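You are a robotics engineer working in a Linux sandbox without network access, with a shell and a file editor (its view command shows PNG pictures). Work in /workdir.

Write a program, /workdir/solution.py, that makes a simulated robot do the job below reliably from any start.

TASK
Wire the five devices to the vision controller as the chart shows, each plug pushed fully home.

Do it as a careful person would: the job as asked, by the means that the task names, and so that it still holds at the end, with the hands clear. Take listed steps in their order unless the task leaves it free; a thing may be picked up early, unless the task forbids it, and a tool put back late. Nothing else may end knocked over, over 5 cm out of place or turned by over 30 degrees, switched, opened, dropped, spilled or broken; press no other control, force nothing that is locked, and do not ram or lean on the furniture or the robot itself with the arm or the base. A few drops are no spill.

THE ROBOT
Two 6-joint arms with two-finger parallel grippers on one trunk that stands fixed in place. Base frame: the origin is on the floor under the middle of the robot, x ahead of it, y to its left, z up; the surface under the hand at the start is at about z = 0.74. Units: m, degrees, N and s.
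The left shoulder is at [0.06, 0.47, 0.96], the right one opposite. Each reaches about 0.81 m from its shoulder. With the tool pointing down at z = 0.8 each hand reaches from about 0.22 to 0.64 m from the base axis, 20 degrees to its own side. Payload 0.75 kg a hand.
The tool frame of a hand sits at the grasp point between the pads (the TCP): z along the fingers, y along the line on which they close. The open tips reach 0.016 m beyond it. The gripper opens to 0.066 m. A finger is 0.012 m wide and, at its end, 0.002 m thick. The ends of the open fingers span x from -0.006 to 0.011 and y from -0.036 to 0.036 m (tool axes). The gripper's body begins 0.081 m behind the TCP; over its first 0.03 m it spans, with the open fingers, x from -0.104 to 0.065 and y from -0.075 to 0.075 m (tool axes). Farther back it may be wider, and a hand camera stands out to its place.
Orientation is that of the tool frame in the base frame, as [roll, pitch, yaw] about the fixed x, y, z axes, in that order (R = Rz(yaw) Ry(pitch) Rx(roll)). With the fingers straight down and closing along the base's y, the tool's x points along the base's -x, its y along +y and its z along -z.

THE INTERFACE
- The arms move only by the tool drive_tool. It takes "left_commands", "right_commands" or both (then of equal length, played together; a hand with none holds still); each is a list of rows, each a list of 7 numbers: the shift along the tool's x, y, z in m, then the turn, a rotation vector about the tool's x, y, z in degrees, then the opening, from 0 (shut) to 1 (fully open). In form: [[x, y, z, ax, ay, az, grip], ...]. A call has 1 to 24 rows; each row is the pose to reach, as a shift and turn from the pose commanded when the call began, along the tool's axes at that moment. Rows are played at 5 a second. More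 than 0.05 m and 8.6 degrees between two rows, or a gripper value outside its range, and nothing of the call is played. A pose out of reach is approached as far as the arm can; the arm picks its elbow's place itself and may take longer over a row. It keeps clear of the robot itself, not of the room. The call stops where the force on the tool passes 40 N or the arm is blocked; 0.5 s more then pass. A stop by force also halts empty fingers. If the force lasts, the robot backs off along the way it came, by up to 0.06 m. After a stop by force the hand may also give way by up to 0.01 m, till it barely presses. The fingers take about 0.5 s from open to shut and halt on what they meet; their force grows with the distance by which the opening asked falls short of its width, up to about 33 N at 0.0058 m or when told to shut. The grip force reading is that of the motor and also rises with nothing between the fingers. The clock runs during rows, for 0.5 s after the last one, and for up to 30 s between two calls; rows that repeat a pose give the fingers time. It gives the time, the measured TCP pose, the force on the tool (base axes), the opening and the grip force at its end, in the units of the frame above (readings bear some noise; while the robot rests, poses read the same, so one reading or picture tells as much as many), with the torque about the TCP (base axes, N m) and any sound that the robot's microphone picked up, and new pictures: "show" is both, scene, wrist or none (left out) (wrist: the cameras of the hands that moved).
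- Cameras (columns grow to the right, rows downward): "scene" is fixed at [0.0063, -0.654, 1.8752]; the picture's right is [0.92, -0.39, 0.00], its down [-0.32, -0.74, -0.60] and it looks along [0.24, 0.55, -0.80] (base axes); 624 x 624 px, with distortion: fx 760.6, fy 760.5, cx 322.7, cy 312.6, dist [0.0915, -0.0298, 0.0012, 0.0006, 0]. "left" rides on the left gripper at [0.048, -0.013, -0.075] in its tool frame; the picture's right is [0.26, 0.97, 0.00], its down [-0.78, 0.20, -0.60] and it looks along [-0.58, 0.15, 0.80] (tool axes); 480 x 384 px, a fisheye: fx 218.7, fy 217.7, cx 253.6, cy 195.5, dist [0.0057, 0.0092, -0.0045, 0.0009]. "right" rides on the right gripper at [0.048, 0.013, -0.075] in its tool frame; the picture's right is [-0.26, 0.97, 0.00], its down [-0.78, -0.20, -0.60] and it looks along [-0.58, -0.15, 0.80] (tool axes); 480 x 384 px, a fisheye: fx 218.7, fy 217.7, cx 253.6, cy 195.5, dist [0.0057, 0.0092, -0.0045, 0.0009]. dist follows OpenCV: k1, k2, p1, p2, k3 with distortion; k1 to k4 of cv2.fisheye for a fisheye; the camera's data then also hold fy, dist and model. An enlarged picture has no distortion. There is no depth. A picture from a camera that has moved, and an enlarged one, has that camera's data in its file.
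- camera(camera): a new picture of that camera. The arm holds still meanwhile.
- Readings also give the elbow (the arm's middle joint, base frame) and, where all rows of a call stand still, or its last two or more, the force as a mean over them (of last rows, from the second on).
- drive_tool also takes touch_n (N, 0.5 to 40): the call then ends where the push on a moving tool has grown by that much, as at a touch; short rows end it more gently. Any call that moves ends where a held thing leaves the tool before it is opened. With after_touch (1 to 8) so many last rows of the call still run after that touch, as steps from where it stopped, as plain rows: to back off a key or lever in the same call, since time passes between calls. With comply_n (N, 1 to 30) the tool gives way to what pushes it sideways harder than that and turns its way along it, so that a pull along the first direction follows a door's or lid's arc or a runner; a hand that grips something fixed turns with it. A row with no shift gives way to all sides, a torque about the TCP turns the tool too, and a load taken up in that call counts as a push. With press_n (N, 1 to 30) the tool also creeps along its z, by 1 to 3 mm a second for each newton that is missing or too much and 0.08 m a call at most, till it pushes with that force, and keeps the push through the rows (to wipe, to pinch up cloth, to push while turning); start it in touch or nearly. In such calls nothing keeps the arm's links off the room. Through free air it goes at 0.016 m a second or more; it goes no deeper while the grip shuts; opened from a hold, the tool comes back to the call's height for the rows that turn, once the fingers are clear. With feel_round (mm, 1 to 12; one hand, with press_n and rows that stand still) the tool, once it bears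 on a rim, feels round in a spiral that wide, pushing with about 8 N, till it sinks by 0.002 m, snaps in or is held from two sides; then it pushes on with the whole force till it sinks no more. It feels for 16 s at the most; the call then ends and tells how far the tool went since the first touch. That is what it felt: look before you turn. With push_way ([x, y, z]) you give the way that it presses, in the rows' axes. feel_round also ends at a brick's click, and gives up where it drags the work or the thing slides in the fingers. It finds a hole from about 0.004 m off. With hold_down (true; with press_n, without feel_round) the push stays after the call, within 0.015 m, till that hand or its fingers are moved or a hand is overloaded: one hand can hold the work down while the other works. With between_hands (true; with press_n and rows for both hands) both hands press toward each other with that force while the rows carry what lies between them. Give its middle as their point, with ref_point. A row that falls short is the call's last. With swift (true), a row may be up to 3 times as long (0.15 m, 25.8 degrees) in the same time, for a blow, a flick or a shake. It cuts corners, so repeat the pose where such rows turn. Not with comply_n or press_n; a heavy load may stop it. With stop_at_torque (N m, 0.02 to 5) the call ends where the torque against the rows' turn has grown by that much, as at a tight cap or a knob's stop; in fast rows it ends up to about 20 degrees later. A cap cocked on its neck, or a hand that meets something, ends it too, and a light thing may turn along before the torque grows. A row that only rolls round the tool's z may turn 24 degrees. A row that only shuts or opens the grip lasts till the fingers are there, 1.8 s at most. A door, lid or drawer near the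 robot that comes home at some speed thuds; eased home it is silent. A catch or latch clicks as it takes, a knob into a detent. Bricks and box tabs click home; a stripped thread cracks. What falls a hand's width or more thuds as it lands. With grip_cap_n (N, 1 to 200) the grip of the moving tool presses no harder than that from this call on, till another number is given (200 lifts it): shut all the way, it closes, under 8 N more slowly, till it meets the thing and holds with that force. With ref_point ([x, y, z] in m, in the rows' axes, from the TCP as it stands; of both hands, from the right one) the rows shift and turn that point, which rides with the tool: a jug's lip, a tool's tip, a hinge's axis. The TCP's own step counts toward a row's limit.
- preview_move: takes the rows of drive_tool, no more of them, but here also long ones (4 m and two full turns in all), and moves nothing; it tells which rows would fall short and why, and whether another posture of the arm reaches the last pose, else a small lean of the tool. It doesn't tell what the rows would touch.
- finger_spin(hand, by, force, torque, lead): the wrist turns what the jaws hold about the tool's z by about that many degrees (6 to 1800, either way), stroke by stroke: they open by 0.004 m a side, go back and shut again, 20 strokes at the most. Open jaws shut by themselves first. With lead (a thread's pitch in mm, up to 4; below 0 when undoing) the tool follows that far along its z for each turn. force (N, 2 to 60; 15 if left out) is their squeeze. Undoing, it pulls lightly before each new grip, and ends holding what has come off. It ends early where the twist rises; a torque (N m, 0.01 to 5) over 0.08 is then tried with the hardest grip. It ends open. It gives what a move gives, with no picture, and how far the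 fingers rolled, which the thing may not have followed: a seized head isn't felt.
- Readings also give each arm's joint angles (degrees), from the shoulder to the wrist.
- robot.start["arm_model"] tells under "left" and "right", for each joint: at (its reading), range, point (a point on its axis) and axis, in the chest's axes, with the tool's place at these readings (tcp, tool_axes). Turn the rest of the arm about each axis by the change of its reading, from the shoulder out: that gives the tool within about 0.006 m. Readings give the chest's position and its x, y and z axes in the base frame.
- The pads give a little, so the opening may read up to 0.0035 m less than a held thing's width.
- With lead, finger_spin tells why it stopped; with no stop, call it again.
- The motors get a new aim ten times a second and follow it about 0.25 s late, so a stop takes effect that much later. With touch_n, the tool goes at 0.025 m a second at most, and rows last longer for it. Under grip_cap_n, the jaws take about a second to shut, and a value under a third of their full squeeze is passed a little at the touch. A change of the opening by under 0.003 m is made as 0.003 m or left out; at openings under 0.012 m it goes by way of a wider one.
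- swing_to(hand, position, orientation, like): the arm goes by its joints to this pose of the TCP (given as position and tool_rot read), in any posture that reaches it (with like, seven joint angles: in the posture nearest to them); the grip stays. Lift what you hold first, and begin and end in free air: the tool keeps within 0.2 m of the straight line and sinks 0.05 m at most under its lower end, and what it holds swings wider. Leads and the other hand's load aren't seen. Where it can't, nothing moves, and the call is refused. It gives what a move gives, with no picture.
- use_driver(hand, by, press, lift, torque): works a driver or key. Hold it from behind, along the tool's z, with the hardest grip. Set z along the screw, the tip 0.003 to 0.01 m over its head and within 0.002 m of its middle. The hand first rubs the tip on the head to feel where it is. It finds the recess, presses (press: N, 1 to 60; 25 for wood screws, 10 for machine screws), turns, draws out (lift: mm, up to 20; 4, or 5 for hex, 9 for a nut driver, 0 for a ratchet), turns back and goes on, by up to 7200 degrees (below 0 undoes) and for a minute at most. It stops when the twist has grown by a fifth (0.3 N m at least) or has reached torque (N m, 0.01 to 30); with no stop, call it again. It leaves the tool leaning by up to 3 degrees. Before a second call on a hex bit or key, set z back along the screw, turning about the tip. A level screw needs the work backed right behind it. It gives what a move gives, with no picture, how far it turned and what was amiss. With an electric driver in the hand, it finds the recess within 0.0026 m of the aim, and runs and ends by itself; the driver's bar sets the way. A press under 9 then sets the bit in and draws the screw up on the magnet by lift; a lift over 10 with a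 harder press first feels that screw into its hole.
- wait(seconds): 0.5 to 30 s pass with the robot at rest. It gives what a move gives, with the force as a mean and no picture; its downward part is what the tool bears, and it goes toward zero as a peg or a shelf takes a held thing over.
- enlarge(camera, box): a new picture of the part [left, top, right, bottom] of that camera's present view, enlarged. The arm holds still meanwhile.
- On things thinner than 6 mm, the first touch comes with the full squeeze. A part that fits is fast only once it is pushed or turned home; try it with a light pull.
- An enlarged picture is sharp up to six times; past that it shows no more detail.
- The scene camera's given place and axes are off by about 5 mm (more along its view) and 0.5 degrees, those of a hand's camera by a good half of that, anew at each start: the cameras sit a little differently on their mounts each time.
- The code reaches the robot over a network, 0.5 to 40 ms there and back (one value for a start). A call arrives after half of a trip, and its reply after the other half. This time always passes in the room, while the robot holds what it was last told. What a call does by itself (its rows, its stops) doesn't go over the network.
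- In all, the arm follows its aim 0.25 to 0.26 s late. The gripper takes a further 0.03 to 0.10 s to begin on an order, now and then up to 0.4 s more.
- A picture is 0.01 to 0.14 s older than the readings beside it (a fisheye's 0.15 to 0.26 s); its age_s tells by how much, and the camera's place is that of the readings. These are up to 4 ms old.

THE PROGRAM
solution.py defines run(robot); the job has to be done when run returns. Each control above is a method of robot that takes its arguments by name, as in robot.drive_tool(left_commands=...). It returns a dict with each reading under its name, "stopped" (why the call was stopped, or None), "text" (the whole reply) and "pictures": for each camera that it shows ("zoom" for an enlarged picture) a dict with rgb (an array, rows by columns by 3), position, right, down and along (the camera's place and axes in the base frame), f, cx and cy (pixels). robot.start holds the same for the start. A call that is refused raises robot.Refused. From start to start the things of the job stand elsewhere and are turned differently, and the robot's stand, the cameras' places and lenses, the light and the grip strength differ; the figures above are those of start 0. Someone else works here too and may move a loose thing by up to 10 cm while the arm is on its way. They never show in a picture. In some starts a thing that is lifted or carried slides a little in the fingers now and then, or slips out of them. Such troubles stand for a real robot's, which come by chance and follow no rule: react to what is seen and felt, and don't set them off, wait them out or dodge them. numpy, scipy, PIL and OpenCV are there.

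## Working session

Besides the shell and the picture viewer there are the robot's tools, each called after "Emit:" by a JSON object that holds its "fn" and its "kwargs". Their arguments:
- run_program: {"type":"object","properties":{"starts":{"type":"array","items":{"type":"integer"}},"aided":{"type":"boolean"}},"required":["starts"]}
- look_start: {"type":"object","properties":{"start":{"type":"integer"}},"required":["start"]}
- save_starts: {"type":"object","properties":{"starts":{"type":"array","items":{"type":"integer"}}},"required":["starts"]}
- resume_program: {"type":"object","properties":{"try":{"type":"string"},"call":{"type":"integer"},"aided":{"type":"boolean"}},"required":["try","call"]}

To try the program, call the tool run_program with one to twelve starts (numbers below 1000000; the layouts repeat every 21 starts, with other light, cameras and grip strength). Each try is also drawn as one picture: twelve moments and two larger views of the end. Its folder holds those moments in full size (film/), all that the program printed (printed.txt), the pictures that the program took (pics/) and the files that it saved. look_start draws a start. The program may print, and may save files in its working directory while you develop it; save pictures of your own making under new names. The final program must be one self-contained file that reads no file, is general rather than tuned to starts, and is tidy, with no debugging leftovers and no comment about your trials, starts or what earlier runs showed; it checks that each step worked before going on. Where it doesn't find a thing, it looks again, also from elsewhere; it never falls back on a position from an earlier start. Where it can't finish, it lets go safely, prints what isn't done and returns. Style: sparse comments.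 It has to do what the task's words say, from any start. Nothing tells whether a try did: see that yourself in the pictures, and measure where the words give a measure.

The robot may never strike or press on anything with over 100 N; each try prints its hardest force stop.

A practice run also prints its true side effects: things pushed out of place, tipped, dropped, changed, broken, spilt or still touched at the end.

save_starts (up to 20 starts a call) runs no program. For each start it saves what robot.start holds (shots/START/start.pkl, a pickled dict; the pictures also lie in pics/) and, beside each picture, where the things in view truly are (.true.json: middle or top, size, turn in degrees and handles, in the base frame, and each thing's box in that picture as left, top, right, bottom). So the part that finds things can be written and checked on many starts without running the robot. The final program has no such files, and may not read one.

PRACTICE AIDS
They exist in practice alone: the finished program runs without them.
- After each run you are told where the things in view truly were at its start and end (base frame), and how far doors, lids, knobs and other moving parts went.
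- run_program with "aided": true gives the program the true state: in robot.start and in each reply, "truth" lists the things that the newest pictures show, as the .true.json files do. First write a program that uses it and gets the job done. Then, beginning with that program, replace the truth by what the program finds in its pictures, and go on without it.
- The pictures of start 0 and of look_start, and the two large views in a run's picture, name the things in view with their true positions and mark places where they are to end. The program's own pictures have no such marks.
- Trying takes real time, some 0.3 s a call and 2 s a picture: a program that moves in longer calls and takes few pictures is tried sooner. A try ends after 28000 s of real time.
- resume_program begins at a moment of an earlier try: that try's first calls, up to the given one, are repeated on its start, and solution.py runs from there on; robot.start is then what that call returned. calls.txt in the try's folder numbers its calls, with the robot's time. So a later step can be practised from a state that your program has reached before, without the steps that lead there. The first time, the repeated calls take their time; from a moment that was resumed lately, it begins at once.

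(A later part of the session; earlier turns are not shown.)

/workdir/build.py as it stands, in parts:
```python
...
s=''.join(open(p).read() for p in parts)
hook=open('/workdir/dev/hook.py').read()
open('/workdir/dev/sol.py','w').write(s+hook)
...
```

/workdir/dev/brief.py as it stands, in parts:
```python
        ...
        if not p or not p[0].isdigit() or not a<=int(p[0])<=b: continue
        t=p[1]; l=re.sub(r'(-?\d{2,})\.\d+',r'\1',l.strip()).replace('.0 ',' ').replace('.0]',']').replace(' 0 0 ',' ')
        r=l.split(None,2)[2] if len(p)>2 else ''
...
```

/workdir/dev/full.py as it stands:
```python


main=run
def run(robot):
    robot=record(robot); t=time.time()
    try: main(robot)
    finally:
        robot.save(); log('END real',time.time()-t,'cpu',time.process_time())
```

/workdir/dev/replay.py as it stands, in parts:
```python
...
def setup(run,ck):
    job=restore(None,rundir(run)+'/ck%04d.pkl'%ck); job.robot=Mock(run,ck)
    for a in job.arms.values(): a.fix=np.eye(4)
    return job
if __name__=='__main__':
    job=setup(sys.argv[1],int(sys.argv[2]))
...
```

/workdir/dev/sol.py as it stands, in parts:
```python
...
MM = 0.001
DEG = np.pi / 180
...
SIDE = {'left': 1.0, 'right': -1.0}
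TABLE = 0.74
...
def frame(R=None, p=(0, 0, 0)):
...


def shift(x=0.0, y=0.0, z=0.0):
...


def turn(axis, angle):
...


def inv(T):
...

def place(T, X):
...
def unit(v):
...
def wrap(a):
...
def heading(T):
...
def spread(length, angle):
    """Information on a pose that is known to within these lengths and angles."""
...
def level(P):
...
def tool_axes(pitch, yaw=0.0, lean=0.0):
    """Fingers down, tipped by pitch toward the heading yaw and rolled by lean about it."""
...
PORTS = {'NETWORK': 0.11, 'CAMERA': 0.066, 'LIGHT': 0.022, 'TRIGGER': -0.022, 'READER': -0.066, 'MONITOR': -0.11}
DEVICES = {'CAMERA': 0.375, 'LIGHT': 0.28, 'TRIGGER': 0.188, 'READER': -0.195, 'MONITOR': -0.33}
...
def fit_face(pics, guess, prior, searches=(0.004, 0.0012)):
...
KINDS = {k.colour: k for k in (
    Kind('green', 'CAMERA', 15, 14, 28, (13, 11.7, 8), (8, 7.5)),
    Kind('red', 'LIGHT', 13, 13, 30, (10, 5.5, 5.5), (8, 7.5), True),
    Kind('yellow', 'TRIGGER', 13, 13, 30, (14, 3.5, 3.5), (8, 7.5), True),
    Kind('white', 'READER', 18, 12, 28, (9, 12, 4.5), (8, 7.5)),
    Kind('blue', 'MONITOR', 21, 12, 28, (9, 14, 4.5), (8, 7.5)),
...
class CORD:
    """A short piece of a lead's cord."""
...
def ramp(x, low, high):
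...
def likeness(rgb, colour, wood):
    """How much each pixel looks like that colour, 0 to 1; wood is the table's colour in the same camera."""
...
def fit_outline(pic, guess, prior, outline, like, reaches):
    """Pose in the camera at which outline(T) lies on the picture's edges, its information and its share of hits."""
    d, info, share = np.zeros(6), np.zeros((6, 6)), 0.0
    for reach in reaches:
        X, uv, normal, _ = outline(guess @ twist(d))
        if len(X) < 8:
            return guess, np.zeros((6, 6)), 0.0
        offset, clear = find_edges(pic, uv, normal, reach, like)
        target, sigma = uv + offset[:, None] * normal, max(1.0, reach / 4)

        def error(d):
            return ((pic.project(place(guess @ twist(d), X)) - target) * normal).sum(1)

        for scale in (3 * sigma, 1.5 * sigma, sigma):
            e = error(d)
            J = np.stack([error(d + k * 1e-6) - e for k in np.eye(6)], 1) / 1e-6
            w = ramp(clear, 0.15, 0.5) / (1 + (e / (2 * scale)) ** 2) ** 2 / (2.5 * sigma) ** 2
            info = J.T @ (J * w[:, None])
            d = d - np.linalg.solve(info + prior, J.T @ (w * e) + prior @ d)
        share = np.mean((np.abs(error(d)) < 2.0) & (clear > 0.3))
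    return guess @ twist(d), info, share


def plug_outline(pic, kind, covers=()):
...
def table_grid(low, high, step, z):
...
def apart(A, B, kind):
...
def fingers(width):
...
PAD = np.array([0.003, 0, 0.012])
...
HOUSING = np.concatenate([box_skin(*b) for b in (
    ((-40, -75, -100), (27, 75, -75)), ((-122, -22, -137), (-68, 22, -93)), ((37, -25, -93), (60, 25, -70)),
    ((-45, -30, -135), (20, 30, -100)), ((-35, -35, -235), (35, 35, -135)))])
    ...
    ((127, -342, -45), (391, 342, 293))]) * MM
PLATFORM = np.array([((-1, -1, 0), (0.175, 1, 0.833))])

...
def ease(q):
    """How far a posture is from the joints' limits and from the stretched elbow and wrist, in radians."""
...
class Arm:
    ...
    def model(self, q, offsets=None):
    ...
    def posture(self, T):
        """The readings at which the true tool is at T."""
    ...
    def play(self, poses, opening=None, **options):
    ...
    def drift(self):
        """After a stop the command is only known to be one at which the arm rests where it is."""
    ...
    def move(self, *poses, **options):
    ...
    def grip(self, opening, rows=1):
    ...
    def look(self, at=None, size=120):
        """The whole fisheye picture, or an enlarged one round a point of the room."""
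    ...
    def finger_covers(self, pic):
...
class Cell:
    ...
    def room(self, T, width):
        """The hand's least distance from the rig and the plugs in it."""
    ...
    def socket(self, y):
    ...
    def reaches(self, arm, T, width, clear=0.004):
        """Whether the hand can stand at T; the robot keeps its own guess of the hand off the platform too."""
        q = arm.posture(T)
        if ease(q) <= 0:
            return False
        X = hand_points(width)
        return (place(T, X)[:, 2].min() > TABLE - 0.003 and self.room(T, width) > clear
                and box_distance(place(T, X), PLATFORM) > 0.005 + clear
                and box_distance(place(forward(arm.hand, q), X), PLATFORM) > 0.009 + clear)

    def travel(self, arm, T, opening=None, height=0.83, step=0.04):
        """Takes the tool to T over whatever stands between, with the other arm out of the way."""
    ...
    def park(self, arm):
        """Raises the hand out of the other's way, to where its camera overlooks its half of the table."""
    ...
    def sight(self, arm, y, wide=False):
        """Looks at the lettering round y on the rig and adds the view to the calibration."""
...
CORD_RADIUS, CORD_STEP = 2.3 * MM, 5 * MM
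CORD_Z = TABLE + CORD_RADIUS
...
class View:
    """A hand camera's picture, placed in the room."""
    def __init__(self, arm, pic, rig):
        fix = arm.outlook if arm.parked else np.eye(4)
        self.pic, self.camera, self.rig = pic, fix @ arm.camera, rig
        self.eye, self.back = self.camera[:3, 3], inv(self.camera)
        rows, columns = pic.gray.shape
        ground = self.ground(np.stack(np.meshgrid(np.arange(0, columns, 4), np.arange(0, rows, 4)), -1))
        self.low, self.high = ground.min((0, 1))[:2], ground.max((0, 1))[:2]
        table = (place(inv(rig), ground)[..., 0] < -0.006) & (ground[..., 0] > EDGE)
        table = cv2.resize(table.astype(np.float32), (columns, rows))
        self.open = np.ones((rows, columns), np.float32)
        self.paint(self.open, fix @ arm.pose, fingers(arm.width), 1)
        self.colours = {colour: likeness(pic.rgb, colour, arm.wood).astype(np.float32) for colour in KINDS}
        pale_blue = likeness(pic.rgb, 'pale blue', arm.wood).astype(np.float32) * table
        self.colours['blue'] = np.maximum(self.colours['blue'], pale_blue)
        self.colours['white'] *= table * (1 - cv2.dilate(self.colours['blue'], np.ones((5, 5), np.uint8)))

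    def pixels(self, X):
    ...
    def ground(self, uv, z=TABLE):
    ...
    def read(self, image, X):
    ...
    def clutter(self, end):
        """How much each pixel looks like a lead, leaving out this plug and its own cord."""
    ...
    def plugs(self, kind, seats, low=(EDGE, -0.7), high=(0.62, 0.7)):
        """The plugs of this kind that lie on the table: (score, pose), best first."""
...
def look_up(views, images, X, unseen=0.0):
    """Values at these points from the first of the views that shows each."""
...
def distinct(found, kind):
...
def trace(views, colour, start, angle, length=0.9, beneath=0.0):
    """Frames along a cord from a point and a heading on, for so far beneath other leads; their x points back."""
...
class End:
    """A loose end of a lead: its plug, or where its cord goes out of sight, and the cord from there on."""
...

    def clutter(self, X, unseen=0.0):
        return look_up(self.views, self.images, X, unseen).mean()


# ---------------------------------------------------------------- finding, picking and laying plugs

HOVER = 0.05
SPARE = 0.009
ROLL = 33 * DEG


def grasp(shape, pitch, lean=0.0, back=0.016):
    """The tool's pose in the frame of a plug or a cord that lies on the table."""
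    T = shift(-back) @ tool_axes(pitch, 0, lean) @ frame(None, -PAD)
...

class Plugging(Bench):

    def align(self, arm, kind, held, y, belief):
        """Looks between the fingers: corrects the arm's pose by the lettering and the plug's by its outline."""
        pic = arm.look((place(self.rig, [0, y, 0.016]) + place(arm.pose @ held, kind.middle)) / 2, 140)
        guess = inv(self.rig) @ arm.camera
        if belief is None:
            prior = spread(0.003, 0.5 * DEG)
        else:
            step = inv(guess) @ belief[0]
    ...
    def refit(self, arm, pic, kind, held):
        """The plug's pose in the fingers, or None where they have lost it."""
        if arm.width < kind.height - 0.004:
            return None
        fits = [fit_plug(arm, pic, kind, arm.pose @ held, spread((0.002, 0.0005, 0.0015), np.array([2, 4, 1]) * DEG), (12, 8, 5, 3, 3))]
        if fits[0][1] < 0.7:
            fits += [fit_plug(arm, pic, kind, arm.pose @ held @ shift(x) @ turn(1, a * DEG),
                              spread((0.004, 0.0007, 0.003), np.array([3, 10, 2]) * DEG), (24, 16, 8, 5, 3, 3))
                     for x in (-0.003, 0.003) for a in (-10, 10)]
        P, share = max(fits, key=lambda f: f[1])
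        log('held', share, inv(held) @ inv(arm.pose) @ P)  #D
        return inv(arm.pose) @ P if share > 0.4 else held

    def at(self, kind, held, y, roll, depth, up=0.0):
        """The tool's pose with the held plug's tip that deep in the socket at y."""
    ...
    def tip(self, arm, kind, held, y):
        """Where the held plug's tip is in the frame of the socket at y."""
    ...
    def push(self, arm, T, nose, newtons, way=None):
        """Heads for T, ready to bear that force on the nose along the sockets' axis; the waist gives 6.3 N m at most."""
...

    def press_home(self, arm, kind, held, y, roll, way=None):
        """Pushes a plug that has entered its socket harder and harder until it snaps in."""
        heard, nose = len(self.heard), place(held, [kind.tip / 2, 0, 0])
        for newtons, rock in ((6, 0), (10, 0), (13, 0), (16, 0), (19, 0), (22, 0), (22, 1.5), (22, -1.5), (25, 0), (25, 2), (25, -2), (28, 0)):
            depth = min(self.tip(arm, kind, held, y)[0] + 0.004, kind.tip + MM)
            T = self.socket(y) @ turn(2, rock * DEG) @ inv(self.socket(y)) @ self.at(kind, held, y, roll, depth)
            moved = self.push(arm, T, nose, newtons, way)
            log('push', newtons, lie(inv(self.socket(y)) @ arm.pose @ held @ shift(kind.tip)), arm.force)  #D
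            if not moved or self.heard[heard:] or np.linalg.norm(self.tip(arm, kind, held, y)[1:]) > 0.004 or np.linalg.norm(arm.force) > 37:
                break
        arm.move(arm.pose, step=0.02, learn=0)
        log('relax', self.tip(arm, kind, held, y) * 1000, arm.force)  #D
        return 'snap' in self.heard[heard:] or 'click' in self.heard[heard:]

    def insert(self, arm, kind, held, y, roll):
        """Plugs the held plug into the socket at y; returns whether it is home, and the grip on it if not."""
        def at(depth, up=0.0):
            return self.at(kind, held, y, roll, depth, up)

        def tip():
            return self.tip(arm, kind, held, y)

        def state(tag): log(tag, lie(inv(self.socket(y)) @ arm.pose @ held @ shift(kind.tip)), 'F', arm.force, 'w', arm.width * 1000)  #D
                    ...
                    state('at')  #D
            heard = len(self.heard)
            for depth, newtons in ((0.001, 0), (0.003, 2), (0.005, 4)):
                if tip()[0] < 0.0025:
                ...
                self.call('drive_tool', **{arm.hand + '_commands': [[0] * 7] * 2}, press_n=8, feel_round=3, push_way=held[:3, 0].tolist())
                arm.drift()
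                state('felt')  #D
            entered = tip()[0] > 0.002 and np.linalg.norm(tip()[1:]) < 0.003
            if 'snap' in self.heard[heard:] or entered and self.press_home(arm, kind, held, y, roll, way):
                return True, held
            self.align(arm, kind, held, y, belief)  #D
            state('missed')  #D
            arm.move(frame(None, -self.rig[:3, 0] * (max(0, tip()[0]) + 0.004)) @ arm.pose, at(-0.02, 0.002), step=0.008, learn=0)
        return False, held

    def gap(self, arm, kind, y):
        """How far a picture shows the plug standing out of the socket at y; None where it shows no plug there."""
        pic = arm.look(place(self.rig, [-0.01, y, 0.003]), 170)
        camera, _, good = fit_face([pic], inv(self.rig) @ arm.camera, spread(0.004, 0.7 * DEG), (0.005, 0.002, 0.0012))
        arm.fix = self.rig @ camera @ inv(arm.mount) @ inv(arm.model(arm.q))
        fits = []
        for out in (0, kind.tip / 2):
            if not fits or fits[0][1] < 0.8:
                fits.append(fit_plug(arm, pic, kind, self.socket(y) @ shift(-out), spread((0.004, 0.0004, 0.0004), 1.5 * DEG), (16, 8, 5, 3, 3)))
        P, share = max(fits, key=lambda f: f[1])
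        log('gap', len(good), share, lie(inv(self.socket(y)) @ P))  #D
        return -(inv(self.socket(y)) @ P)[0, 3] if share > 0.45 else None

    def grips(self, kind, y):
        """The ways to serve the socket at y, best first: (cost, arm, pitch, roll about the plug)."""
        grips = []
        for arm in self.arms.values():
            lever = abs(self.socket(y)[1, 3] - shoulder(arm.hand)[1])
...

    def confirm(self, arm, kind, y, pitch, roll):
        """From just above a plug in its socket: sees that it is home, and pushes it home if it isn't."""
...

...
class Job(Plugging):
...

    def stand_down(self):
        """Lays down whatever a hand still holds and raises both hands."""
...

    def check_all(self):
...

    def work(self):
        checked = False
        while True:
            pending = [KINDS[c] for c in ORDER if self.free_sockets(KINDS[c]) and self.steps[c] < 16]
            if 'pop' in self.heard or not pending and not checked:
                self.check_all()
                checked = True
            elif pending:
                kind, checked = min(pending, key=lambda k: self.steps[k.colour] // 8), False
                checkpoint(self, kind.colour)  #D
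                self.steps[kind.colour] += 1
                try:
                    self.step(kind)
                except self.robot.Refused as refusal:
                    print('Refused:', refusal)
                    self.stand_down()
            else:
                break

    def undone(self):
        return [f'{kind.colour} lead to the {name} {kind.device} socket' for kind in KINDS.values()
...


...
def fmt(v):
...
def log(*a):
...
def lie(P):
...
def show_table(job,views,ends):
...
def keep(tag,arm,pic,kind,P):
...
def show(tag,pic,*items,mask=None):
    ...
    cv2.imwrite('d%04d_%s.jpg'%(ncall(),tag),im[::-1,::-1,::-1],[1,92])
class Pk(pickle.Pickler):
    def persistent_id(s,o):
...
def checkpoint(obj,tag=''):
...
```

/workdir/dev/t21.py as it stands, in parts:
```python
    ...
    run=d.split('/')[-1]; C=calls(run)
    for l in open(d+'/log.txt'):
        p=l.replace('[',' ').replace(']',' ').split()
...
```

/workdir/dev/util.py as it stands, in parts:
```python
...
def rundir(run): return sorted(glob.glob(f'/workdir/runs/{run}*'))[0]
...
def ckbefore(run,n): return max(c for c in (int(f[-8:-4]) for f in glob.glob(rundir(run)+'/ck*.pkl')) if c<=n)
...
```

```bash
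cd /workdir; cp -r src dev/src_017; python3 - <<'E'
import re
def sub(path,a,b,n=1):
    s=open(path).read(); assert s.count(a)>=1,(path,a); open(path,'w').write(s.replace(a,b) if n==0 else s.replace(a,b,n))
sub('src/40_space.py',"((-1, -1, 0), (0.175, 1, 0.833))","((-1, -1, 0.768), (0.175, 1, 0.833))")
sub('src/30_plugs.py',"share = np.mean((np.abs(error(d)) < 2.0) & (clear > 0.3))","share = np.mean(ramp(np.abs(error(d)), 3.5, 0.3) * (clear > 0.3))")
sub('src/65_table.py',"""        self.colours['white'] *= table * (1 - cv2.dilate(self.colours['blue'], np.ones((5, 5), np.uint8)))""",
"""        fringes = cv2.dilate(np.maximum(self.colours['blue'], self.colours['green']), np.ones((7, 7), np.uint8))
        self.colours['white'] *= table * (1 - fringes)""")
sub('src/65_table.py',"""    def clutter(self, X, unseen=0.0):
        return look_up(self.views, self.images, X, unseen).mean()
""","""    def clutter(self, X, unseen=0.0):
        return look_up(self.views, self.images, X, unseen).mean()

    def behind(self, length):
        \"\"\"The point of the cord that far behind the plug.\"\"\"
        last = self.cord[:int(length / CORD_STEP)][-1] if self.cord else self.plug
        return place(last, [min(0, len(self.cord) * CORD_STEP - length), 0, 0])

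    def offside(self, other, X):
        \"\"\"How far the other end lies to the right of this one's cord, were its plug at X.\"\"\"
        bend = (self.behind(0.22) + other.behind(0.22)) / 2
        return np.cross(other.plug[:3, 3] - bend, unit(X - bend))[2]
""")
sub('src/60_cell.py',"""        return (place(T, X)[:, 2].min() > TABLE - 0.003 and self.room(T, width) > clear""",
"""        return (place(T, X)[:, 2].min() > TABLE - 0.004 and place(T, HOUSING)[:, 2].min() > TABLE + 0.01
                and self.room(T, width) > clear""")
E
cat > src/70_plugging.py <<'E'


# ---------------------------------------------------------------- finding, picking and laying plugs

HOVER = 0.05
SPARE = 0.009
LIFT = 0.004


def grasp(shape, pitch, lean=0.0, back=0.016):
    """The tool's pose in the frame of a plug or a cord that lies on the table."""
    T = shift(-back) @ tool_axes(pitch, 0, lean) @ frame(None, -PAD)
    lowest = place(T, np.concatenate(fingers(shape.width + SPARE)))[:, 2].min()
    return shift(z=max(0, 0.5 * MM - shape.height / 2 - lowest)) @ T


def above(T, height):
    """The tool raised in the plane of its pads."""
    y = T[:3, 1]
    return frame(None, height * unit([0, 0, 1] - y[2] * y)) @ T


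def strain(q):
    return 10.0 if ease(q) <= 0 else 2 * np.exp(-ease(q) / (8 * DEG))


def squared(held):
    """The pose that the closing pads give a plug: midway between them and square to them."""
    x = unit(held[:3, 0] * [1, 0, 1])
    y = np.array([0, np.sign(held[1, 1]), 0])
    return frame(np.c_[x, y, np.cross(x, y)], held[:3, 3] * [1, 0, 1])


def about(kind, R):
    return frame(None, kind.middle) @ R @ frame(None, -kind.middle)


def flat(P, kind):
    return level(P @ frame(None, kind.middle)) @ frame(None, -kind.middle)


def roll_of(P):
    return np.arctan2(P[2, 1], P[2, 2])


def fit_plug(arm, pic, kind, P, prior, reaches=(16, 8, 5, 3, 3)):
    """A plug's pose from its outline, and the share of the outline that was seen."""
    T, _, share = fit_outline(pic, inv(arm.camera) @ P, prior, plug_outline(pic, kind, arm.finger_covers(pic)),
                              lambda v: likeness(v, kind.colour, arm.wood), reaches)
    return arm.camera @ T, share


def fit_lying(arm, pic, kind, P):
    """The same for a plug on the table, which its cord may have rolled or tilted."""
    def fit(roll, tilt, slack):
        guess = shift(z=0.012 * np.sin(tilt) + np.sin(roll) ** 2 * (kind.width - kind.height) / 2) @ P
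        Q, share = fit_plug(arm, pic, kind, guess @ about(kind, turn(1, tilt) @ turn(0, roll)),
                            spread(0.004, np.array([slack, slack, 8]) * DEG), (16, 10, 6, 4, 3, 3))
        return Q, share - 0.02 * (roll != 0) - 0.02 * (tilt != 0)

    fits = [fit(roll * DEG, 0, 7) for roll in ([0] if kind.round else [0, 90])]
    if max(share for _, share in fits) < 0.85:
        rolls = [0] if kind.round else [0, 30, -30, 60, -60, 90]
        fits += [fit(roll * DEG, tilt * DEG, 15) for roll in rolls for tilt in (0, 18)]
    Q, share = max(fits, key=lambda f: f[1])
    show_plug(arm, pic, kind, Q)  #D
    log('lying', [round(float(f[1]), 2) for f in fits[:2]], share, lie(Q))  #D
    return Q, share


class Handle:
    """A place to take a loose end by: its plug, `back` behind the front and `lift` higher than usual, or its cord."""

    def __init__(self, end, at, shape, back=0.0, lift=0.0, along=0.0):
        self.end, self.at, self.shape, self.back, self.lift, self.along = end, at, shape, back, lift, along
        self.point, self.style = place(at, [-back, 0, 0]), (shape, lift)

    def tool(self, pitch, lean):
        return shift(z=self.lift) @ grasp(self.shape, pitch, lean, self.back)

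    def leans(self):
        """The sideways leans at which both fingers still get down beside it."""
        depth = self.shape.height - self.lift - (0.0015 if self.shape.round else 0.0055)
        most = 40 * DEG if self.shape is CORD else np.arcsin(depth / (self.shape.width + SPARE))
        return [a for a in np.array([0, 10, -10, 20, -20, 30, -30, 38, -38]) * DEG if abs(a) <= most]

    def share(self, low, high, half, z):
        return self.end.clutter(place(self.at, table_grid((low, -half), (high, half + 1e-4), half / 8, z - self.at[2, 3])))

    def hindrance(self, heights):
        """The share of the fingers' way down that other leads take up, which may hang at these heights."""
        low, high, half = -self.back - 0.008, -self.back + 0.008, self.shape.width / 2
        levels = [(half - MM, TABLE + self.shape.height)] + [(half + 0.007, z) for z in heights]
        if self.lift:
            return max(self.share(low, high, *level) for level in levels)
        strand = any(abs(i * CORD_STEP - self.along) > 0.03 and np.linalg.norm((F[:3, 3] - self.point)[:2]) < half + 0.011
                     for i, F in enumerate(self.end.cord))
        return max(0.15 * strand, *(self.share(low, high, *level) for level in levels + [(half + 0.007, CORD_Z)]))

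    def covered(self):
        """Whether something lies across the plug ahead of the fingers."""
        return self.shape is CORD or self.share(-self.back, self.shape.tip, 0.004, TABLE + self.shape.height) > 0.06

    def tows(self):
        """Whether the plug trails over the table instead of coming up with the hand."""
        return self.along > 0.06 or not self.end.seen

    def forward(self):
        """1 where the handle's x points to the plug, else -1."""
        return np.sign(self.at[:3, 0] @ self.end.cord[int(self.along / CORD_STEP)][:3, 0]) if self.shape is CORD else 1


class Bench(Cell):
    """The loose ends on the table."""

    def __init__(self, robot):
        super().__init__(robot)
        self.failed, self.steps, self.rolls = [], dict.fromkeys(KINDS, 0), 0

    def seats(self, kind):
        return [self.socket(y) for y, k in self.seated.items() if k is kind]

    def overlook(self, y, opening=0.0):
        for arm in self.arms.values():
            self.park(arm)
            if opening:
                arm.grip(opening, rows=2)
        return [View(arm, arm.look([0.33, y * SIDE[arm.hand], TABLE], (210, 180)), self.rig) for arm in self.arms.values()]

    def loose_ends(self, kind):
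        """Looks over the table for the ends of this lead that aren't plugged in."""
        seats, views, found = self.seats(kind), [], []
        for y, opening in ((0.17, 0), (0.42, 0.066)):
            for view in self.overlook(y, opening):
                views.append(view)
                found += [(score - 0.3 * abs(P[1, 3] - view.eye[1]), P, view) for score, P in view.plugs(kind, seats)]
            found = distinct(found, kind)[:2 - len(seats)]
            if sum(f[0] > 0.6 for f in found) == 2 - len(seats):
                break
        ends = [End(kind, sorted(views, key=lambda v: v is not view), P) for _, P, view in found]
        if len(ends) + len(seats) < 2:
            ends += self.hidden_end(kind, views, [end.plug for end in ends] + seats)
        show_table(self, views, ends)  #D
        log('ends', kind.colour, *['%.2f' % f[0] for f in found], *[(e.seen, fmt(lie(e.plug)[[0, 1, 5]]), len(e.cord)) for e in ends])  #D
        return ends

    def hidden_end(self, kind, views, plugs):
        """Follows the cord from a known plug, or else from where it shows best, to where it goes out of sight."""
        if plugs:
            boot = place(plugs[0], [-kind.length - 0.006, 0, 0])
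            views = sorted(views, key=lambda v: abs(v.eye[1] - boot[1]))
            starts = [(views[0].ground(views[0].pixels(boot), CORD_Z), heading(plugs[0]) + np.pi)]
        else:
            grid = table_grid((0.2, -0.6), (self.rig[0, 3] - 0.02, 0.6), 2 * MM, CORD_Z)
            seen = cv2.blur(look_up(views, [view.colours[kind.colour] for view in views], grid), (3, 3))
            starts = [(grid[np.unravel_index(seen.argmax(), seen.shape)], a) for a in np.arange(6) * 60 * DEG]
        cord = max((trace(views, kind.colour, *start, kind.reach, 0.05) for start in starts), key=len)
        cord = [F @ turn(2, np.pi) for F in cord[::-1]]
        return [End(kind, views, cord[0], cord)] if len(cord) > 12 else []

    def handles(self, end):
        """The places by which this end can be taken, each with a cost."""
        kind, handles = end.kind, []
        if end.seen:
            handles += [(cost, Handle(end, level(end.plug), kind, back * MM, lift))
                        for cost, back, lift in ((0, 16, 0), (0.6, 21, 0), (1, 11, 0), (1.5, 16, LIFT), (2, 23, LIFT), (2, 9, LIFT))]
        for i in range(3, min(len(end.cord), 70), 2):
            handles += [(3 + 0.12 * i + k / 3, Handle(end, end.cord[i] @ turn(2, k * np.pi), CORD, along=i * CORD_STEP)) for k in (0, 1)]
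        costs = []
        for cost, handle in handles:
            hindrance = self.hindrance(handle)
            misses = [np.linalg.norm(handle.point - point) for style, point in self.failed if style == handle.style]
            handle.clear = hindrance < 0.06 + self.daring(kind)
            cost += 40 * hindrance + 2 * (not handle.clear) + sum(4 * (d < 0.007) + 1.0 * (d < 0.02) for d in misses)
            costs.append((cost, handle))
        return costs

    def hindrance(self, handle):
        """How much is in the fingers' way, counting cords that hang down from their sockets."""
        x, y, _ = place(inv(self.rig), handle.point)
        hanging = 0.045 * ramp(x, -0.19, -0.06) * any(abs(y - seat) < 0.03 - 0.5 * x for seat in self.seated)
        return handle.hindrance(TABLE + np.arange(0.012, hanging, 0.008))

    def daring(self, kind):
        """The longer a lead has resisted, the more may be in the way."""
        return 0.015 * max(0, self.steps[kind.colour] - 5)

    def is_free(self, handle):
        log('hindrance', handle.back, self.hindrance(handle))  #D
        return self.hindrance(handle) < 0.08 + self.daring(handle.end.kind)

    def can_pick(self, arm, T, width):
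        return all(self.reaches(arm, above(T, z), width + SPARE) for z in (0, HOVER))

    def easiest(self, handle, choices):
        """Of these choices (cost, arm, pitch, lean, ...), the cheapest with which the handle can be reached."""
        options = []
        for cost, arm, pitch, lean, *rest in choices:
            T = handle.at @ handle.tool(pitch, lean)
            q = arm.posture(T)
            if ease(q) > 0:
                options.append((cost + strain(q), T, arm, pitch, lean, *rest))
        options.sort(key=lambda o: o[0])
        return next(((o[0], *o[2:]) for o in options if self.can_pick(o[2], o[1], handle.shape.width)), None)

    def find_plug(self, arm, view, handle):
        """The handle as it shows from just above, if the plug is still there and clear."""
        kind, P = handle.end.kind, handle.at
        middle = place(P, kind.middle)[:2]
        found = [Q for _, Q in view.plugs(kind, self.seats(kind), middle - 0.035, middle + 0.035)
                 if apart(P, Q, kind) < 0.025 and abs(wrap(heading(Q) - heading(P))) < 35 * DEG]
        P, share = fit_lying(arm, view.pic, kind, (found + [P])[0])
        if share < (0.35 if found else 0.6):
            log('gone')  #D
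            return None
        end = End(kind, [view], P)
        for back in (handle.back, 0.016, 0.021):
            seen = Handle(end, flat(P, kind), kind, back, handle.lift)
            if self.is_free(seen):
                return seen
        log('blocked')  #D
        show('blocked', view.pic, mask=end.images[0])  #D
        return None

    def find_cord(self, views, handle):
        """The handle as it shows from two places just above, if the cord is still there and clear."""
        kind, across = handle.end.kind, np.arange(-4, 4.1, 0.5) * MM
        profile = np.where(np.abs(across) < CORD_RADIUS, 1 / 9, -0.5 / 8)
        line = np.stack(np.meshgrid(np.arange(-10, 11, 5) * MM, across, 0.0, indexing='ij'), -1).reshape(-1, 3)
        ys, zs = np.meshgrid(np.arange(-20, 20.1, 0.5) * MM, np.arange(-6, 40) * MM)
        spots, best = np.c_[0 * ys.ravel(), ys.ravel(), zs.ravel()], (0.3, None)
        for yaw in np.arange(-40, 41, 5) * DEG:
            X = place(handle.at, spots[:, None] + place(turn(2, yaw), line))
            score = sum(view.read(view.colours[kind.colour], X).reshape(len(spots), 5, -1).mean(1) @ profile for view in views) / 2
            score -= 10 * np.abs(spots[:, 1]) + 3 * np.abs(spots[:, 2]) + 0.2 * abs(yaw)
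            if score.max() > best[0] and score.max() > 0.45:
                best = score.max(), handle.at @ frame(None, spots[score.argmax()]) @ turn(2, yaw)
        F = best[1]
        if F is None:
            log('gone')  #D
            show('nocord', views[0].pic)  #D
            return None
        log('cord', best[0], lie(inv(handle.at) @ F))  #D
        show('cord', views[0].pic, (views[0].back @ F, [CORD.body]))  #D
        piece = [F @ shift(x) for x in np.arange(-3, 4) * CORD_STEP]
        seen = Handle(End(kind, views[:1], F @ shift(0.2), piece), F, CORD, along=0.015)
        if not self.is_free(seen): log('blocked')  #D
        return seen if self.is_free(seen) else None

    def inspect(self, arm, handle, pitch, lean):
        """Goes to just above the handle and finds it again."""
        T, opening = above(handle.at @ handle.tool(pitch, lean), HOVER), handle.shape.width + SPARE
        if not any(self.travel(arm, T, opening, step=0.048) for _ in range(2)):
            return None
        view = View(arm, arm.look(handle.point, 160), self.rig)
        if handle.shape is not CORD:
            return self.find_plug(arm, view, handle)
        for aside in np.array([0.028, -0.028, 0.018, -0.018]) * -SIDE[arm.hand]:
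            if self.reaches(arm, T @ shift(0, aside), opening):
                arm.move(T @ shift(0, aside))
                break
        return self.find_cord([view, View(arm, arm.look(handle.point, 160), self.rig)], handle)

    def pick(self, arm, handle, pitch, lean):
        """Takes hold of the handle; returns it as found, its frame in the tool and whether it is upright, or None."""
        seen, shape = self.inspect(arm, handle, pitch, lean), handle.shape
        if seen is None:
            return None
        F, G, roll = seen.at, seen.tool(pitch, lean), 0.0
        if not self.reaches(arm, shift(z=max(0, (handle.at - F)[2, 3])) @ F @ G, shape.width + SPARE, -0.002):
            log('cannot reach')  #D
            return None
        arm.move(above(F @ G, 0.016), step=0.02)
        P, sink = F, SPARE / 2 * abs(np.sin(lean))
        if shape is CORD:
            G = shift(z=-2 * MM) @ G
        else:
            pic = arm.look(place(F, shape.middle), 120)
            P, share = fit_lying(arm, pic, shape, F)
            keep('close', arm, pic, shape, P)  #D
            if share < 0.35:
                log('gone')  #D
                return None
            F, roll = flat(P, shape), roll_of(P)
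        arm.move(F @ G, step=0.008, learn=0)
        log('down', lie(arm.pose)[:3] - lie(F @ G)[:3], arm.force)  #D
        if (arm.pose - F @ G)[2, 3] < 0.005 and arm.play([shift(z=-sink) @ arm.command] * 3, 0):
            log('grip', arm.width * 1000)  #D
            if shape.height - 0.0033 < arm.width < (shape.width + 0.002 if shape.round else np.hypot(shape.width, shape.height) - MM):
                upright = shape.round or abs(np.sin(roll)) < 0.5 and -0.003 < arm.width - shape.width < 0.001
                if not upright: log('ROLLED')  #D
                return seen, squared(inv(arm.pose) @ P @ turn(0, -roll)), upright
        show('badgrip', arm.look(handle.point, 120))  #D
        self.let_go(arm, shape)
        return None

    def let_go(self, arm, shape):
        arm.grip(max(arm.width, shape.width) + SPARE, rows=2)
        arm.move(above(arm.pose, 0.03) @ shift(z=-0.015), step=0.015, hold=0, learn=0)

    def spots(self, z):
        return table_grid((0.27, -0.48), (self.rig[0, 3] - 0.09, 0.561), 0.015, z).reshape(-1, 3)

    def carried(self, handle):
        """Where a plug that comes up with the hand would stay put: (cost, its pose, the handle's)."""
        P, anchor = level(handle.end.plug), handle.end.behind(handle.along + 0.16)
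        drawn, hold = P[:3, 3] - anchor, inv(P) @ handle.at
        for X in self.spots(P[2, 3]):
            way, far = X - anchor, np.linalg.norm(X - P[:3, 3])
            swing = wrap(np.arctan2(way[1], way[0]) - np.arctan2(drawn[1], drawn[0]))
            cost = 3 * far + 0.7 * abs(swing) + 15 * max(0, np.linalg.norm(drawn) - np.linalg.norm(way))
            for a in np.array([0, -20, 20] if far > 0.03 else []) * DEG:
                Z = frame(None, X) @ turn(2, heading(P) + swing + a)
                yield cost + 0.7 * abs(a), Z, Z @ hold

    def towed(self, handle):
        """The same for a plug that trails behind the hand."""
        end, back = handle.end, turn(2, np.pi * (handle.forward() < 0))
        trailing = handle.along + (0.036 if end.seen else max(0.08, end.kind.reach - len(end.cord) * CORD_STEP))
        for X in self.spots(CORD_Z):
            way = end.plug[:3, 3] - X
            if np.linalg.norm(way) > handle.along + 0.08:
                F = frame(None, X) @ turn(2, np.arctan2(way[1], way[0]))
                Z = F @ shift(trailing)
                cost = 1 + 2 * np.linalg.norm(X - handle.point) + 12 * max(0, trailing + 0.04 - np.linalg.norm(way))
                yield cost + 15 * min(0.15, max(0, 0.26 - Z[0, 3])), Z, F @ back

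    def resting_place(self, arm, handle, held, takers, other, stretch=False):
        """Where to lay a held end so that it lies free, on its side of the other end, for a hand that serves its socket."""
        end, kind = handle.end, handle.end.kind
        seats, side = [S[:3, 3] for S in self.seats(kind)], SIDE[takers[0][1].hand]
        tether = (kind.reach - 0.06 if end.seen else len(end.cord) * CORD_STEP - 0.02) - handle.along
        failed = np.array([point for _, point in self.failed] + [np.zeros(3)])
        places = []
        for cost, Z, F in self.towed(handle) if handle.tows() else self.carried(handle):
            X = Z[:3, 3]
            cost += (5 if handle.tows() else 20) * max(0, 0.08 - side * X[1])
            cost += 0.5 * min(4, np.sum(np.linalg.norm(failed - X, axis=1) < 0.06))
            if other and other.seen:
                cost += min(4, 60 * max(0, 0.03 - np.sign(end.offside(other, end.plug[:3, 3])) * end.offside(other, X)))
                cost += 10 * max(0, np.linalg.norm(X - other.plug[:3, 3]) - 0.28)
            cost += sum(10 * stretch * max(0, tether - 0.1 - np.linalg.norm(X - S)) for S in seats)
            if all(np.linalg.norm(F[:3, 3] - S) < tether for S in seats):
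                places.append((cost, Z, F @ inv(held)))
        best, footprint = (20, None), table_grid((-0.04, -0.02), (0.013, 0.0201), 0.002, 0)
        for cost, Z, T in sorted(places, key=lambda p: p[0]):
            if cost > best[0]:
                break
            cost += strain(arm.posture(T)) / 2
            if end.seen and cost < best[0]:
                cost += 30 * end.clutter(place(shift(z=CORD_Z - Z[2, 3]) @ Z, footprint), 0.03)
            for a in () if handle.tows() else (-15 * DEG, 15 * DEG):
                if cost < best[0]:
                    cost += min(strain(taker.posture(Z @ turn(2, a) @ grasp(kind, pitch))) for _, taker, pitch, _ in takers[:3]) / 3
            if cost < best[0] and self.can_pick(arm, T, handle.shape.width):
                best = cost, T
        return best

    def rolled_over(self, arm, kind, held, T):
        """The pose over T from which a plug on its side drops upright, one way round and the other in turn."""
        self.rolls += 1
        for angle in np.array([55, 45, -55, -45, 35, -35]) * DEG * (-1) ** self.rolls:
            for z in (0.008, 0.016, 0.024):
                R = shift(z=z) @ T @ held @ turn(0, angle) @ inv(held)
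                if self.can_pick(arm, R, kind.width):
                    log('rolling', angle / DEG, z)  #D
                    return R
        return shift(z=0.005) @ T

    def lay(self, arm, shape, T):
        """Lays what the hand holds down with the tool at T."""
        for _ in range(2):
            if arm.width > 0.001 and self.travel(arm, shift(z=0.025) @ T, step=0.025):
                arm.move(shift(z=MM) @ T, step=0.008, learn=0)
                break
        log('lay', lie(T), arm.width * 1000)  #D
        self.let_go(arm, shape)
E
python3 - <<'E'
s=open('/workdir/src/80_job.py').read()
def sub(a,b):
    global s
    assert s.count(a)==1,a; s=s.replace(a,b)
sub("""        log('held', share,""","""        show_plug(arm, pic, kind, P)  #D
        log('held', share,""")
sub("""(24, 16, 8, 5, 3, 3))
                     for x""","""(24, 16, 8, 5, 3, 3))
                     for x""")
a=s.index("    def press_home"); b=s.index("    def insert")
s=s[:a]+'''    def press_home(self, arm, kind, held, y, roll, way=None, most=28):
        """Pushes a plug that has entered its socket harder and harder until it snaps in."""
        heard, nose = len(self.heard), place(held, [kind.tip / 2, 0, 0])
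        for newtons, rock in PUSHES:
            depth = min(self.tip(arm, kind, held, y)[0] + 0.004, kind.tip + MM)
            T = self.socket(y) @ turn(2, rock * DEG) @ inv(self.socket(y)) @ self.at(kind, held, y, roll, depth)
            moved = self.push(arm, T, nose, newtons, way)
            log('push', newtons, lie(inv(self.socket(y)) @ arm.pose @ held @ shift(kind.tip)), arm.force)  #D
            astray = np.linalg.norm(self.tip(arm, kind, held, y)[1:]) > 0.004
            if not moved or astray or 'snap' in self.heard[heard:] or newtons >= most or np.linalg.norm(arm.force) > 37:
                break
        self.push(arm, arm.pose, nose, 5)
        log('relax', self.tip(arm, kind, held, y) * 1000, arm.force)  #D
        return 'snap' in self.heard[heard:]

'''+s[b:]
sub("""class Plugging(Bench):
""","""# newtons, and degrees by which the plug is rocked
PUSHES = ((6, 0), (10, 0), (13, 0), (16, 0), (19, 0), (22, 0), (22, 1.5), (22, -1.5), (25, 0), (25, 2), (25, -2), (28, 0))


class Plugging(Bench):
""")
sub("""                arm.drift()
                state('felt')  #D
            entered = tip()[0] > 0.002 and np.linalg.norm(tip()[1:]) < 0.003
            if 'snap' in self.heard[heard:] or entered and self.press_home(arm, kind, held, y, roll, way):
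                return True, held
""","""                state('felt')  #D
                arm.drift()
                arm.command = frame(None, 0.003 * self.rig[:3, 0]) @ arm.command
                arm.anchor()
                state('anchored')  #D
            snapped = 'snap' in self.heard[heard:]
            if snapped or tip()[0] > 0.002 and np.linalg.norm(tip()[1:]) < 0.004:
                snapped |= self.press_home(arm, kind, held, y, roll, way, 6 if snapped else 28)
            if snapped:
                return True, held
""")
a=s.index("    def gap"); b=s.index("    def grips")
s=s[:a]+'''    def gap(self, arm, kind, y):
        """How far a picture shows the plug standing out of the socket at y; None where it shows no plug there."""
        arm.fix = np.eye(4)
        pic = arm.look(place(self.rig, [-0.01, y, 0.003]), 170)
        camera, _, good = fit_face([pic], inv(self.rig) @ arm.camera, spread(0.004, 0.7 * DEG), (0.009, 0.003, 0.0012))
        arm.fix = self.rig @ camera @ inv(arm.mount) @ inv(arm.model(arm.q))
        fits = []
        for out, yaw in ((0, 0), (0, 8), (0, -8), (kind.tip / 2, 0), (kind.tip / 2, 8), (kind.tip / 2, -8)):
            if not fits or max(share for _, share in fits) < 0.8:
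                fits.append(fit_plug(arm, pic, kind, self.socket(y) @ turn(2, yaw * DEG) @ shift(-out),
                                     spread((0.004, 0.0007, 0.0007), np.array([3, 4, 5]) * DEG)))
        P, share = max(fits, key=lambda f: f[1])
        show_plug(arm, pic, kind, P)  #D
        log('gap', len(good), share, lie(inv(self.socket(y)) @ P))  #D
        return -(inv(self.socket(y)) @ P)[0, 3] if share > 0.45 and len(good) > 2 else None

'''+s[b:]
a=s.index("    def confirm"); b=s.index("    def stand_down")
s=s[:a]+'''    def confirm(self, arm, kind, y, pitch, roll, slack):
        """From just above a plug in its socket: sees that it is home, and pushes it home if it isn't."""
        G, gap = turn(0, roll) @ grasp(kind, pitch), None
        for attempt in range(4):
            gap = self.gap(arm, kind, y)
            if attempt == 3 or gap is not None and gap < slack + 0.25 * MM * attempt:
                break
            if gap is None:
                arm.move(self.socket(y) @ shift(-0.02 - 0.008 * attempt, 0.004 * (-1) ** attempt, 0.045) @ G, opening=0.045)
                continue
            P = self.socket(y) @ shift(-gap)
            arm.move(shift(z=0.018) @ P @ G, step=0.015, opening=kind.width + SPARE)
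            arm.move(P @ G, step=0.008)
            held = squared(inv(arm.pose) @ P @ turn(0, roll))
            arm.grip(0, rows=3)
            self.press_home(arm, kind, held, y, roll, most=13 + 3 * attempt if gap < 0.002 else 28)
            self.let_go(arm, kind)
        return gap is not None and gap < 0.002

    def revisit(self, y):
        """Looks at a plug that was home and forgets it where it has come out."""
        kind = self.seated.pop(y)
        _, arm, pitch, roll = self.grips(kind, y)[0]
        arm.fix = np.eye(4)
        self.travel(arm, self.socket(y) @ shift(-0.01, 0, 0.04) @ turn(0, roll) @ grasp(kind, pitch), kind.width + SPARE)
        if self.confirm(arm, kind, y, pitch, roll, 0.6 * MM):
            self.seated[y] = kind


# ---------------------------------------------------------------- the job

ORDER = ('white', 'red', 'blue', 'yellow', 'green')


class Errand:
    """A loose end, the socket that it is for, the ways to serve that socket and the cost of doing it first."""

    def __init__(self, job, end, other):
        self.end, self.other, self.cost = end, other, 0.0
        sockets = job.free_sockets(end.kind)
        self.y = min(sockets, key=abs)
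        if other:
            # The left end goes to the left socket, or the lead would twist; the near socket comes first, to drag it least.
            self.y = max(sockets) if end.offside(other, end.plug[:3, 3]) > 0 else min(sockets)
            self.cost = 4 * (not other.seen) + min(5, 25 * max(0, np.linalg.norm((job.socket(self.y) - other.plug)[:2, 3]) - 0.3))
        self.grips = job.grips(end.kind, self.y)
        self.handles = sorted(job.handles(end), key=lambda h: h[0])


class Job(Plugging):

    def free_sockets(self, kind):
        return [y for y in (DEVICES[kind.device], PORTS[kind.device]) if y not in self.seated]

    def direct(self, errand):
        """The grasps that serve both to pick a plug up and to plug it in: (cost, action, its arguments)."""
        for cost, handle in errand.handles:
            if handle.shape is not CORD and handle.clear and 0.015 < handle.back < 0.022 and not handle.covered():
                cost += errand.cost + 3 * (handle.lift > 0) - errand.grips[0][0]
                option = self.easiest(handle, [(cost + c + abs(lean) * 6, arm, pitch, lean, roll) for c, arm, pitch, roll in errand.grips[:10]
                                               for lean in handle.leans() if abs(lean) < (25 if handle.shape.round else 15) * DEG])
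                if option:
                    yield option[0], self.plug_in, errand, handle, *option[1:]

    def indirect(self, errand, limit):
        """The grasps with which to move an end to a better place, as far as they cost less than the limit."""
        tried = 0
        for cost, handle in errand.handles:
            cost += errand.cost + 2.5 + 0.3 * self.steps[handle.end.kind.colour]
            if tried >= 6 or cost + 1 > limit:
                break
            liked = 25 * DEG if handle.shape is not CORD and not handle.lift else 10 * DEG
            pitches = np.array([30, 20, 10, 0] + [-10, -20] * (not handle.lift)) * DEG
            for arm in self.arms.values():
                option = self.easiest(handle, [(cost + 2 * abs(p - liked * (abs(a) < 15 * DEG)) + 4 * abs(a), arm, p, a)
                                               for p in pitches for a in handle.leans()])
                if option and option[0] < limit:
                    tried += 1
                    total, _, pitch, lean = option
                    held = inv(handle.tool(pitch, lean * (handle.shape is CORD)))
                    price, T = self.resting_place(arm, handle, held, errand.grips, errand.other)
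                    log('option', arm.hand, errand.y, total, price, handle.back, handle.along)  #D
                    if T is not None and total + price < limit:
                        limit = total + price
                        yield limit, self.relocate, errand, handle, arm, pitch, lean, T @ held

    def put_back(self, errand, handle, arm, held, upright):
        """Lays down a plug that can't go in as it is held, with its cord stretched if it lay on its side."""
        arm.fix = np.eye(4)
        T = self.resting_place(arm, handle, held, errand.grips, errand.other, not upright)[1]
        T = handle.at @ inv(held) if T is None else T
        self.lay(arm, handle.shape, T if upright else self.rolled_over(arm, handle.shape, held, T))

    def plug_in(self, errand, handle, arm, pitch, lean, roll):
        kind, y = handle.shape, errand.y
        log('PLUG', kind.colour, arm.hand, y, lie(handle.at)[[0, 1, 5]], (handle.back, handle.lift), np.array([pitch, lean, roll]) / DEG)  #D
        taken = self.pick(arm, handle, pitch, lean)
        if taken is None:
            return False
        _, held, upright = taken
        arm.move(above(arm.pose, 0.035), step=0.012, hold=0, learn=0)
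        home, held = self.insert(arm, kind, held, y, roll) if upright else (False, held)
        if held is not None and not home:
            self.put_back(errand, handle, arm, held, upright)
            return False
        self.let_go(arm, kind)
        if home and self.confirm(arm, kind, y, pitch, roll, 1.3 * MM):
            self.seated[y], self.steps[kind.colour] = kind, 0
        return y in self.seated

    def relocate(self, errand, handle, arm, pitch, lean, F):
        log('MOVE', handle.end.kind.colour, arm.hand, errand.y, lie(handle.at)[[0, 1, 5]], ('tow' if handle.tows() else 'cord') + ' %.3f' % handle.along if handle.shape is CORD else (round(handle.back, 3), handle.lift), np.array([pitch, lean]) / DEG, 'to', lie(F)[[0, 1, 5]])  #D
        taken = self.pick(arm, handle, pitch, lean)
        if taken is None:
            return False
        seen, held, upright = taken
        if seen.covered() and not handle.tows():
            out = frame(None, -0.04 * handle.forward() * seen.at[:3, 0] + [0, 0, 0.01]) @ arm.pose
            if self.reaches(arm, out, handle.shape.width):
                arm.move(above(arm.pose, 0.008), out, step=0.012, hold=0, learn=0)
        arm.move(above(arm.pose, 0.035), step=0.012, hold=0, learn=0)
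        T = F @ (handle.tool(pitch, lean) if handle.shape is CORD else inv(held))
        if upright and self.reaches(arm, shift(z=0.005) @ T, handle.shape.width + SPARE, 0):
            self.lay(arm, handle.shape, T)
        else:
            self.put_back(errand, handle, arm, held, upright)
        return upright

    def step(self, kind):
        """One move toward this lead's plugs being home."""
        ends = self.loose_ends(kind)
        errands = [Errand(self, end, next((e for e in ends if e is not end), None)) for end in ends]
        errands = sorted((errand for errand in errands if errand.grips), key=lambda e: e.cost)
        plans = [plan for errand in errands for plan in self.direct(errand)]
        for errand in errands:
            plans += self.indirect(errand, min([plan[0] for plan in plans] + [100]))
        log('errands', *[(e.y, round(float(e.cost), 1)) for e in errands], *['%.1f' % p[0] + p[1].__name__[0] for p in plans])  #D
        if not plans: log('NO PLAN')  #D
        if plans:
            _, action, errand, handle, *how = min(plans, key=lambda plan: plan[0])
            if not action(errand, handle, *how):
                self.failed.append((handle.style, handle.point))

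'''+s[b:]
a=s.index("    def work"); b=s.index("    def undone")
s=s[:a]+'''    def work(self):
        checked = False
        for _ in range(120):
            pending = [KINDS[c] for c in ORDER if self.free_sockets(KINDS[c]) and self.steps[c] < 18]
            if 'pop' in self.heard or not pending and not checked:
                self.check_all()
                checked = True
            elif pending:
                kind, checked = min(pending, key=lambda k: self.steps[k.colour] // 9), False
                checkpoint(self, kind.colour)  #D
                self.steps[kind.colour] += 1
                try:
                    self.step(kind)
                except self.robot.Refused as refusal:
                    print('Refused:', refusal)
                    self.stand_down()
            else:
                break

'''+s[b:]
open('/workdir/src/80_job.py','w').write(s)
h=open('/workdir/dev/hook.py').read()
h=h.replace("class Pk(","def show_plug(arm,pic,kind,P):\n    show(kind.colour,pic,(inv(arm.camera)@P,[kind.body,kind.sleeve,kind.pin]),(inv(arm.mount),fingers(arm.width)))\nclass Pk(")
open('/workdir/dev/hook.py','w').write(h)
r=open('/workdir/dev/replay.py').read()
r=r.replace("    for a in job.arms.values(): a.fix=np.eye(4)\n","    for a in job.arms.values(): a.fix=np.eye(4)\n    if not hasattr(job,'rolls'): job.rolls=0; job.failed=[]; job.steps=dict.fromkeys(KINDS,0)\n")
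open('/workdir/dev/replay.py','w').write(r)
E
python3 build.py dev/full.py; cd dev; cat > t22.py <<'E'
from replay import *
import sol,re
def stop(*a,**k): raise Stop
for a in sys.argv[2:]:
    s,n=a.split(':'); run=sys.argv[1]+'_start'+s; ck=ckbefore(run,int(n))
    col=[l.split()[2] for l in open(rundir(run)+'/log.txt') if l.startswith('%d CHECKPOINT'%ck)][0]
    job=setup(run,ck); job.pick=stop; t=time.time(); L=[]
    sol.log=lambda *a:L.append(' '.join(map(fmt,a)))
    try: job.step(KINDS[col])
    except Stop: pass
    print(a,'%.0fs'%(time.time()-t),' || '.join(re.sub(r'(-?\d{2,})\.\d+',r'\1',l) for l in L if l.split()[0] in('PLUG','MOVE','NO','errands')))
E
python3 t22.py 017 0:38 1:44 3:40 4:40 5:40 6:40 7:40 8:40 0:353 0:399 1:395 1:437 3:444 3:544 4:434 5:410 6:406 6:453 7:529 7:592 8:394 8:453
```

```text
0:38 2s errands (-0.066, 0.0) (-0.195, 0.0) 3.1p 3.6p 7.5p || PLUG white left -0.066 [420 87 -50] (0.016, 0) [40 -10 0.0]
1:44 5s errands (-0.195, 0.0) (-0.066, 0.0) 5.2r || MOVE white left -0.195 [457 65 -100] (0.016, 0) [20 10] to [390 -90 -89]
3:40 4s errands (-0.195, 0.0) (-0.066, 0.0) 5.8r || MOVE white right -0.195 [458 -54 -120] (0.016, 0) [-20 0.0] to [420 -225 -104]
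4:40 6s errands (-0.066, 0.0) (-0.195, 0.9) 13r 5.4r || MOVE white left -0.195 [457 114 -70] (0.016, 0) [20 0.0] to [405 -90 -67]
5:40 6s errands (-0.066, 0.0) (-0.195, 0.0) 9.5r 4.2r || MOVE white left -0.195 [457 4.0 -70] (0.016, 0) [30 0.0] to [360 -90 -80]
6:40 7s errands (-0.066, 0.0) (-0.195, 0.0) 9.7r 4.6r || MOVE white left -0.195 [443 46 -70] (0.016, 0) [20 0.0] to [330 -75 -78]
7:40 9s errands (-0.066, 0.0) (-0.195, 0.0) 11r 6.2r || MOVE white left -0.195 [427 90 -120] (0.016, 0.004) [10 0.0] to [270 -75 -160]
8:40 6s errands (-0.066, 0.0) (-0.195, 0.0) 8.6r 4.3r || MOVE white left -0.195 [462 32 -60] (0.016, 0) [20 0.0] to [375 -90 -87]
0:353 3s errands (0.066, 0.8) (0.375, 3.7) 6.4r || MOVE green left 0.066 [229 81 100] (0.016, 0) [0.0 20] to [315 150 78]
0:399 3s errands (0.375, 0.0) 13r || MOVE green left 0.375 [197 -38 114] tow 0.095 [0.0 38] to [420 165 -162]
1:395 4s errands (0.066, 1.2) (0.375, 5.0) 8.1r 6.4r || MOVE green right 0.066 [253 -100 90] (0.016, 0) [20 10] to [315 90 78]
1:437 5s errands (0.375, 0.0) 9.6r 9.0r || MOVE green right 0.375 [205 -151 92] cord 0.025 [0.0 20] to [265 38 60]
3:444 5s errands (0.066, 1.2) (0.375, 5.0) 7.9r 7.1r || MOVE green right 0.066 [239 -58 110] (0.016, 0) [20 10] to [405 105 67]
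3:544 4s errands (0.375, 0.0) 10r 9.9r || MOVE green right 0.375 [256 -80 -173] cord 0.035 [10 0.0] to [386 35 78]
4:434 5s errands (0.066, 0.0) (0.375, 3.0) 10r 9.2r 8.6r 8.1r || MOVE green right 0.375 [357 -10 70] (0.016, 0.004) [10 0.0] to [345 90 79]
5:410 2s errands (0.066, 0.1) (0.375, 5.0) 5.5r || MOVE green right 0.066 [273 -75 90] (0.016, 0.004) [10 0.0] to [315 105 80]
6:406 3s errands (0.066, 0.9) (0.375, 5.0) 6.8r || MOVE green right 0.066 [299 -124 60] (0.016, 0.004) [10 0.0] to [285 45 69]
6:453 4s errands (0.375, 0.0) 12r 12r 12r || MOVE green right 0.375 [227 -199 155] tow 0.155 [20 0.0] to [420 -180 146]
7:529 4s errands (0.066, 1.4) (0.375, 5.0) 6.7r || MOVE green right 0.066 [248 -120 90] (0.016, 0) [10 10] to [285 60 64]
7:592 2s errands (0.066, 0.0) 12r 12r || MOVE green left 0.066 [221 348 -169] tow 0.035 [10 -10] to [420 555 -137]
8:394 3s errands (0.066, 1.0) (0.375, 5.0) 8.0r || MOVE green right 0.066 [239 -90 100] (0.023, 0.004) [10 10] to [330 60 58]
8:453 2s errands (0.375, 0.0) (0.066, 5.3) 5.3p 5.9p 9.8p || PLUG green left 0.066 [345 194 60] (0.016, 0) [30 0.0 0.0]
```

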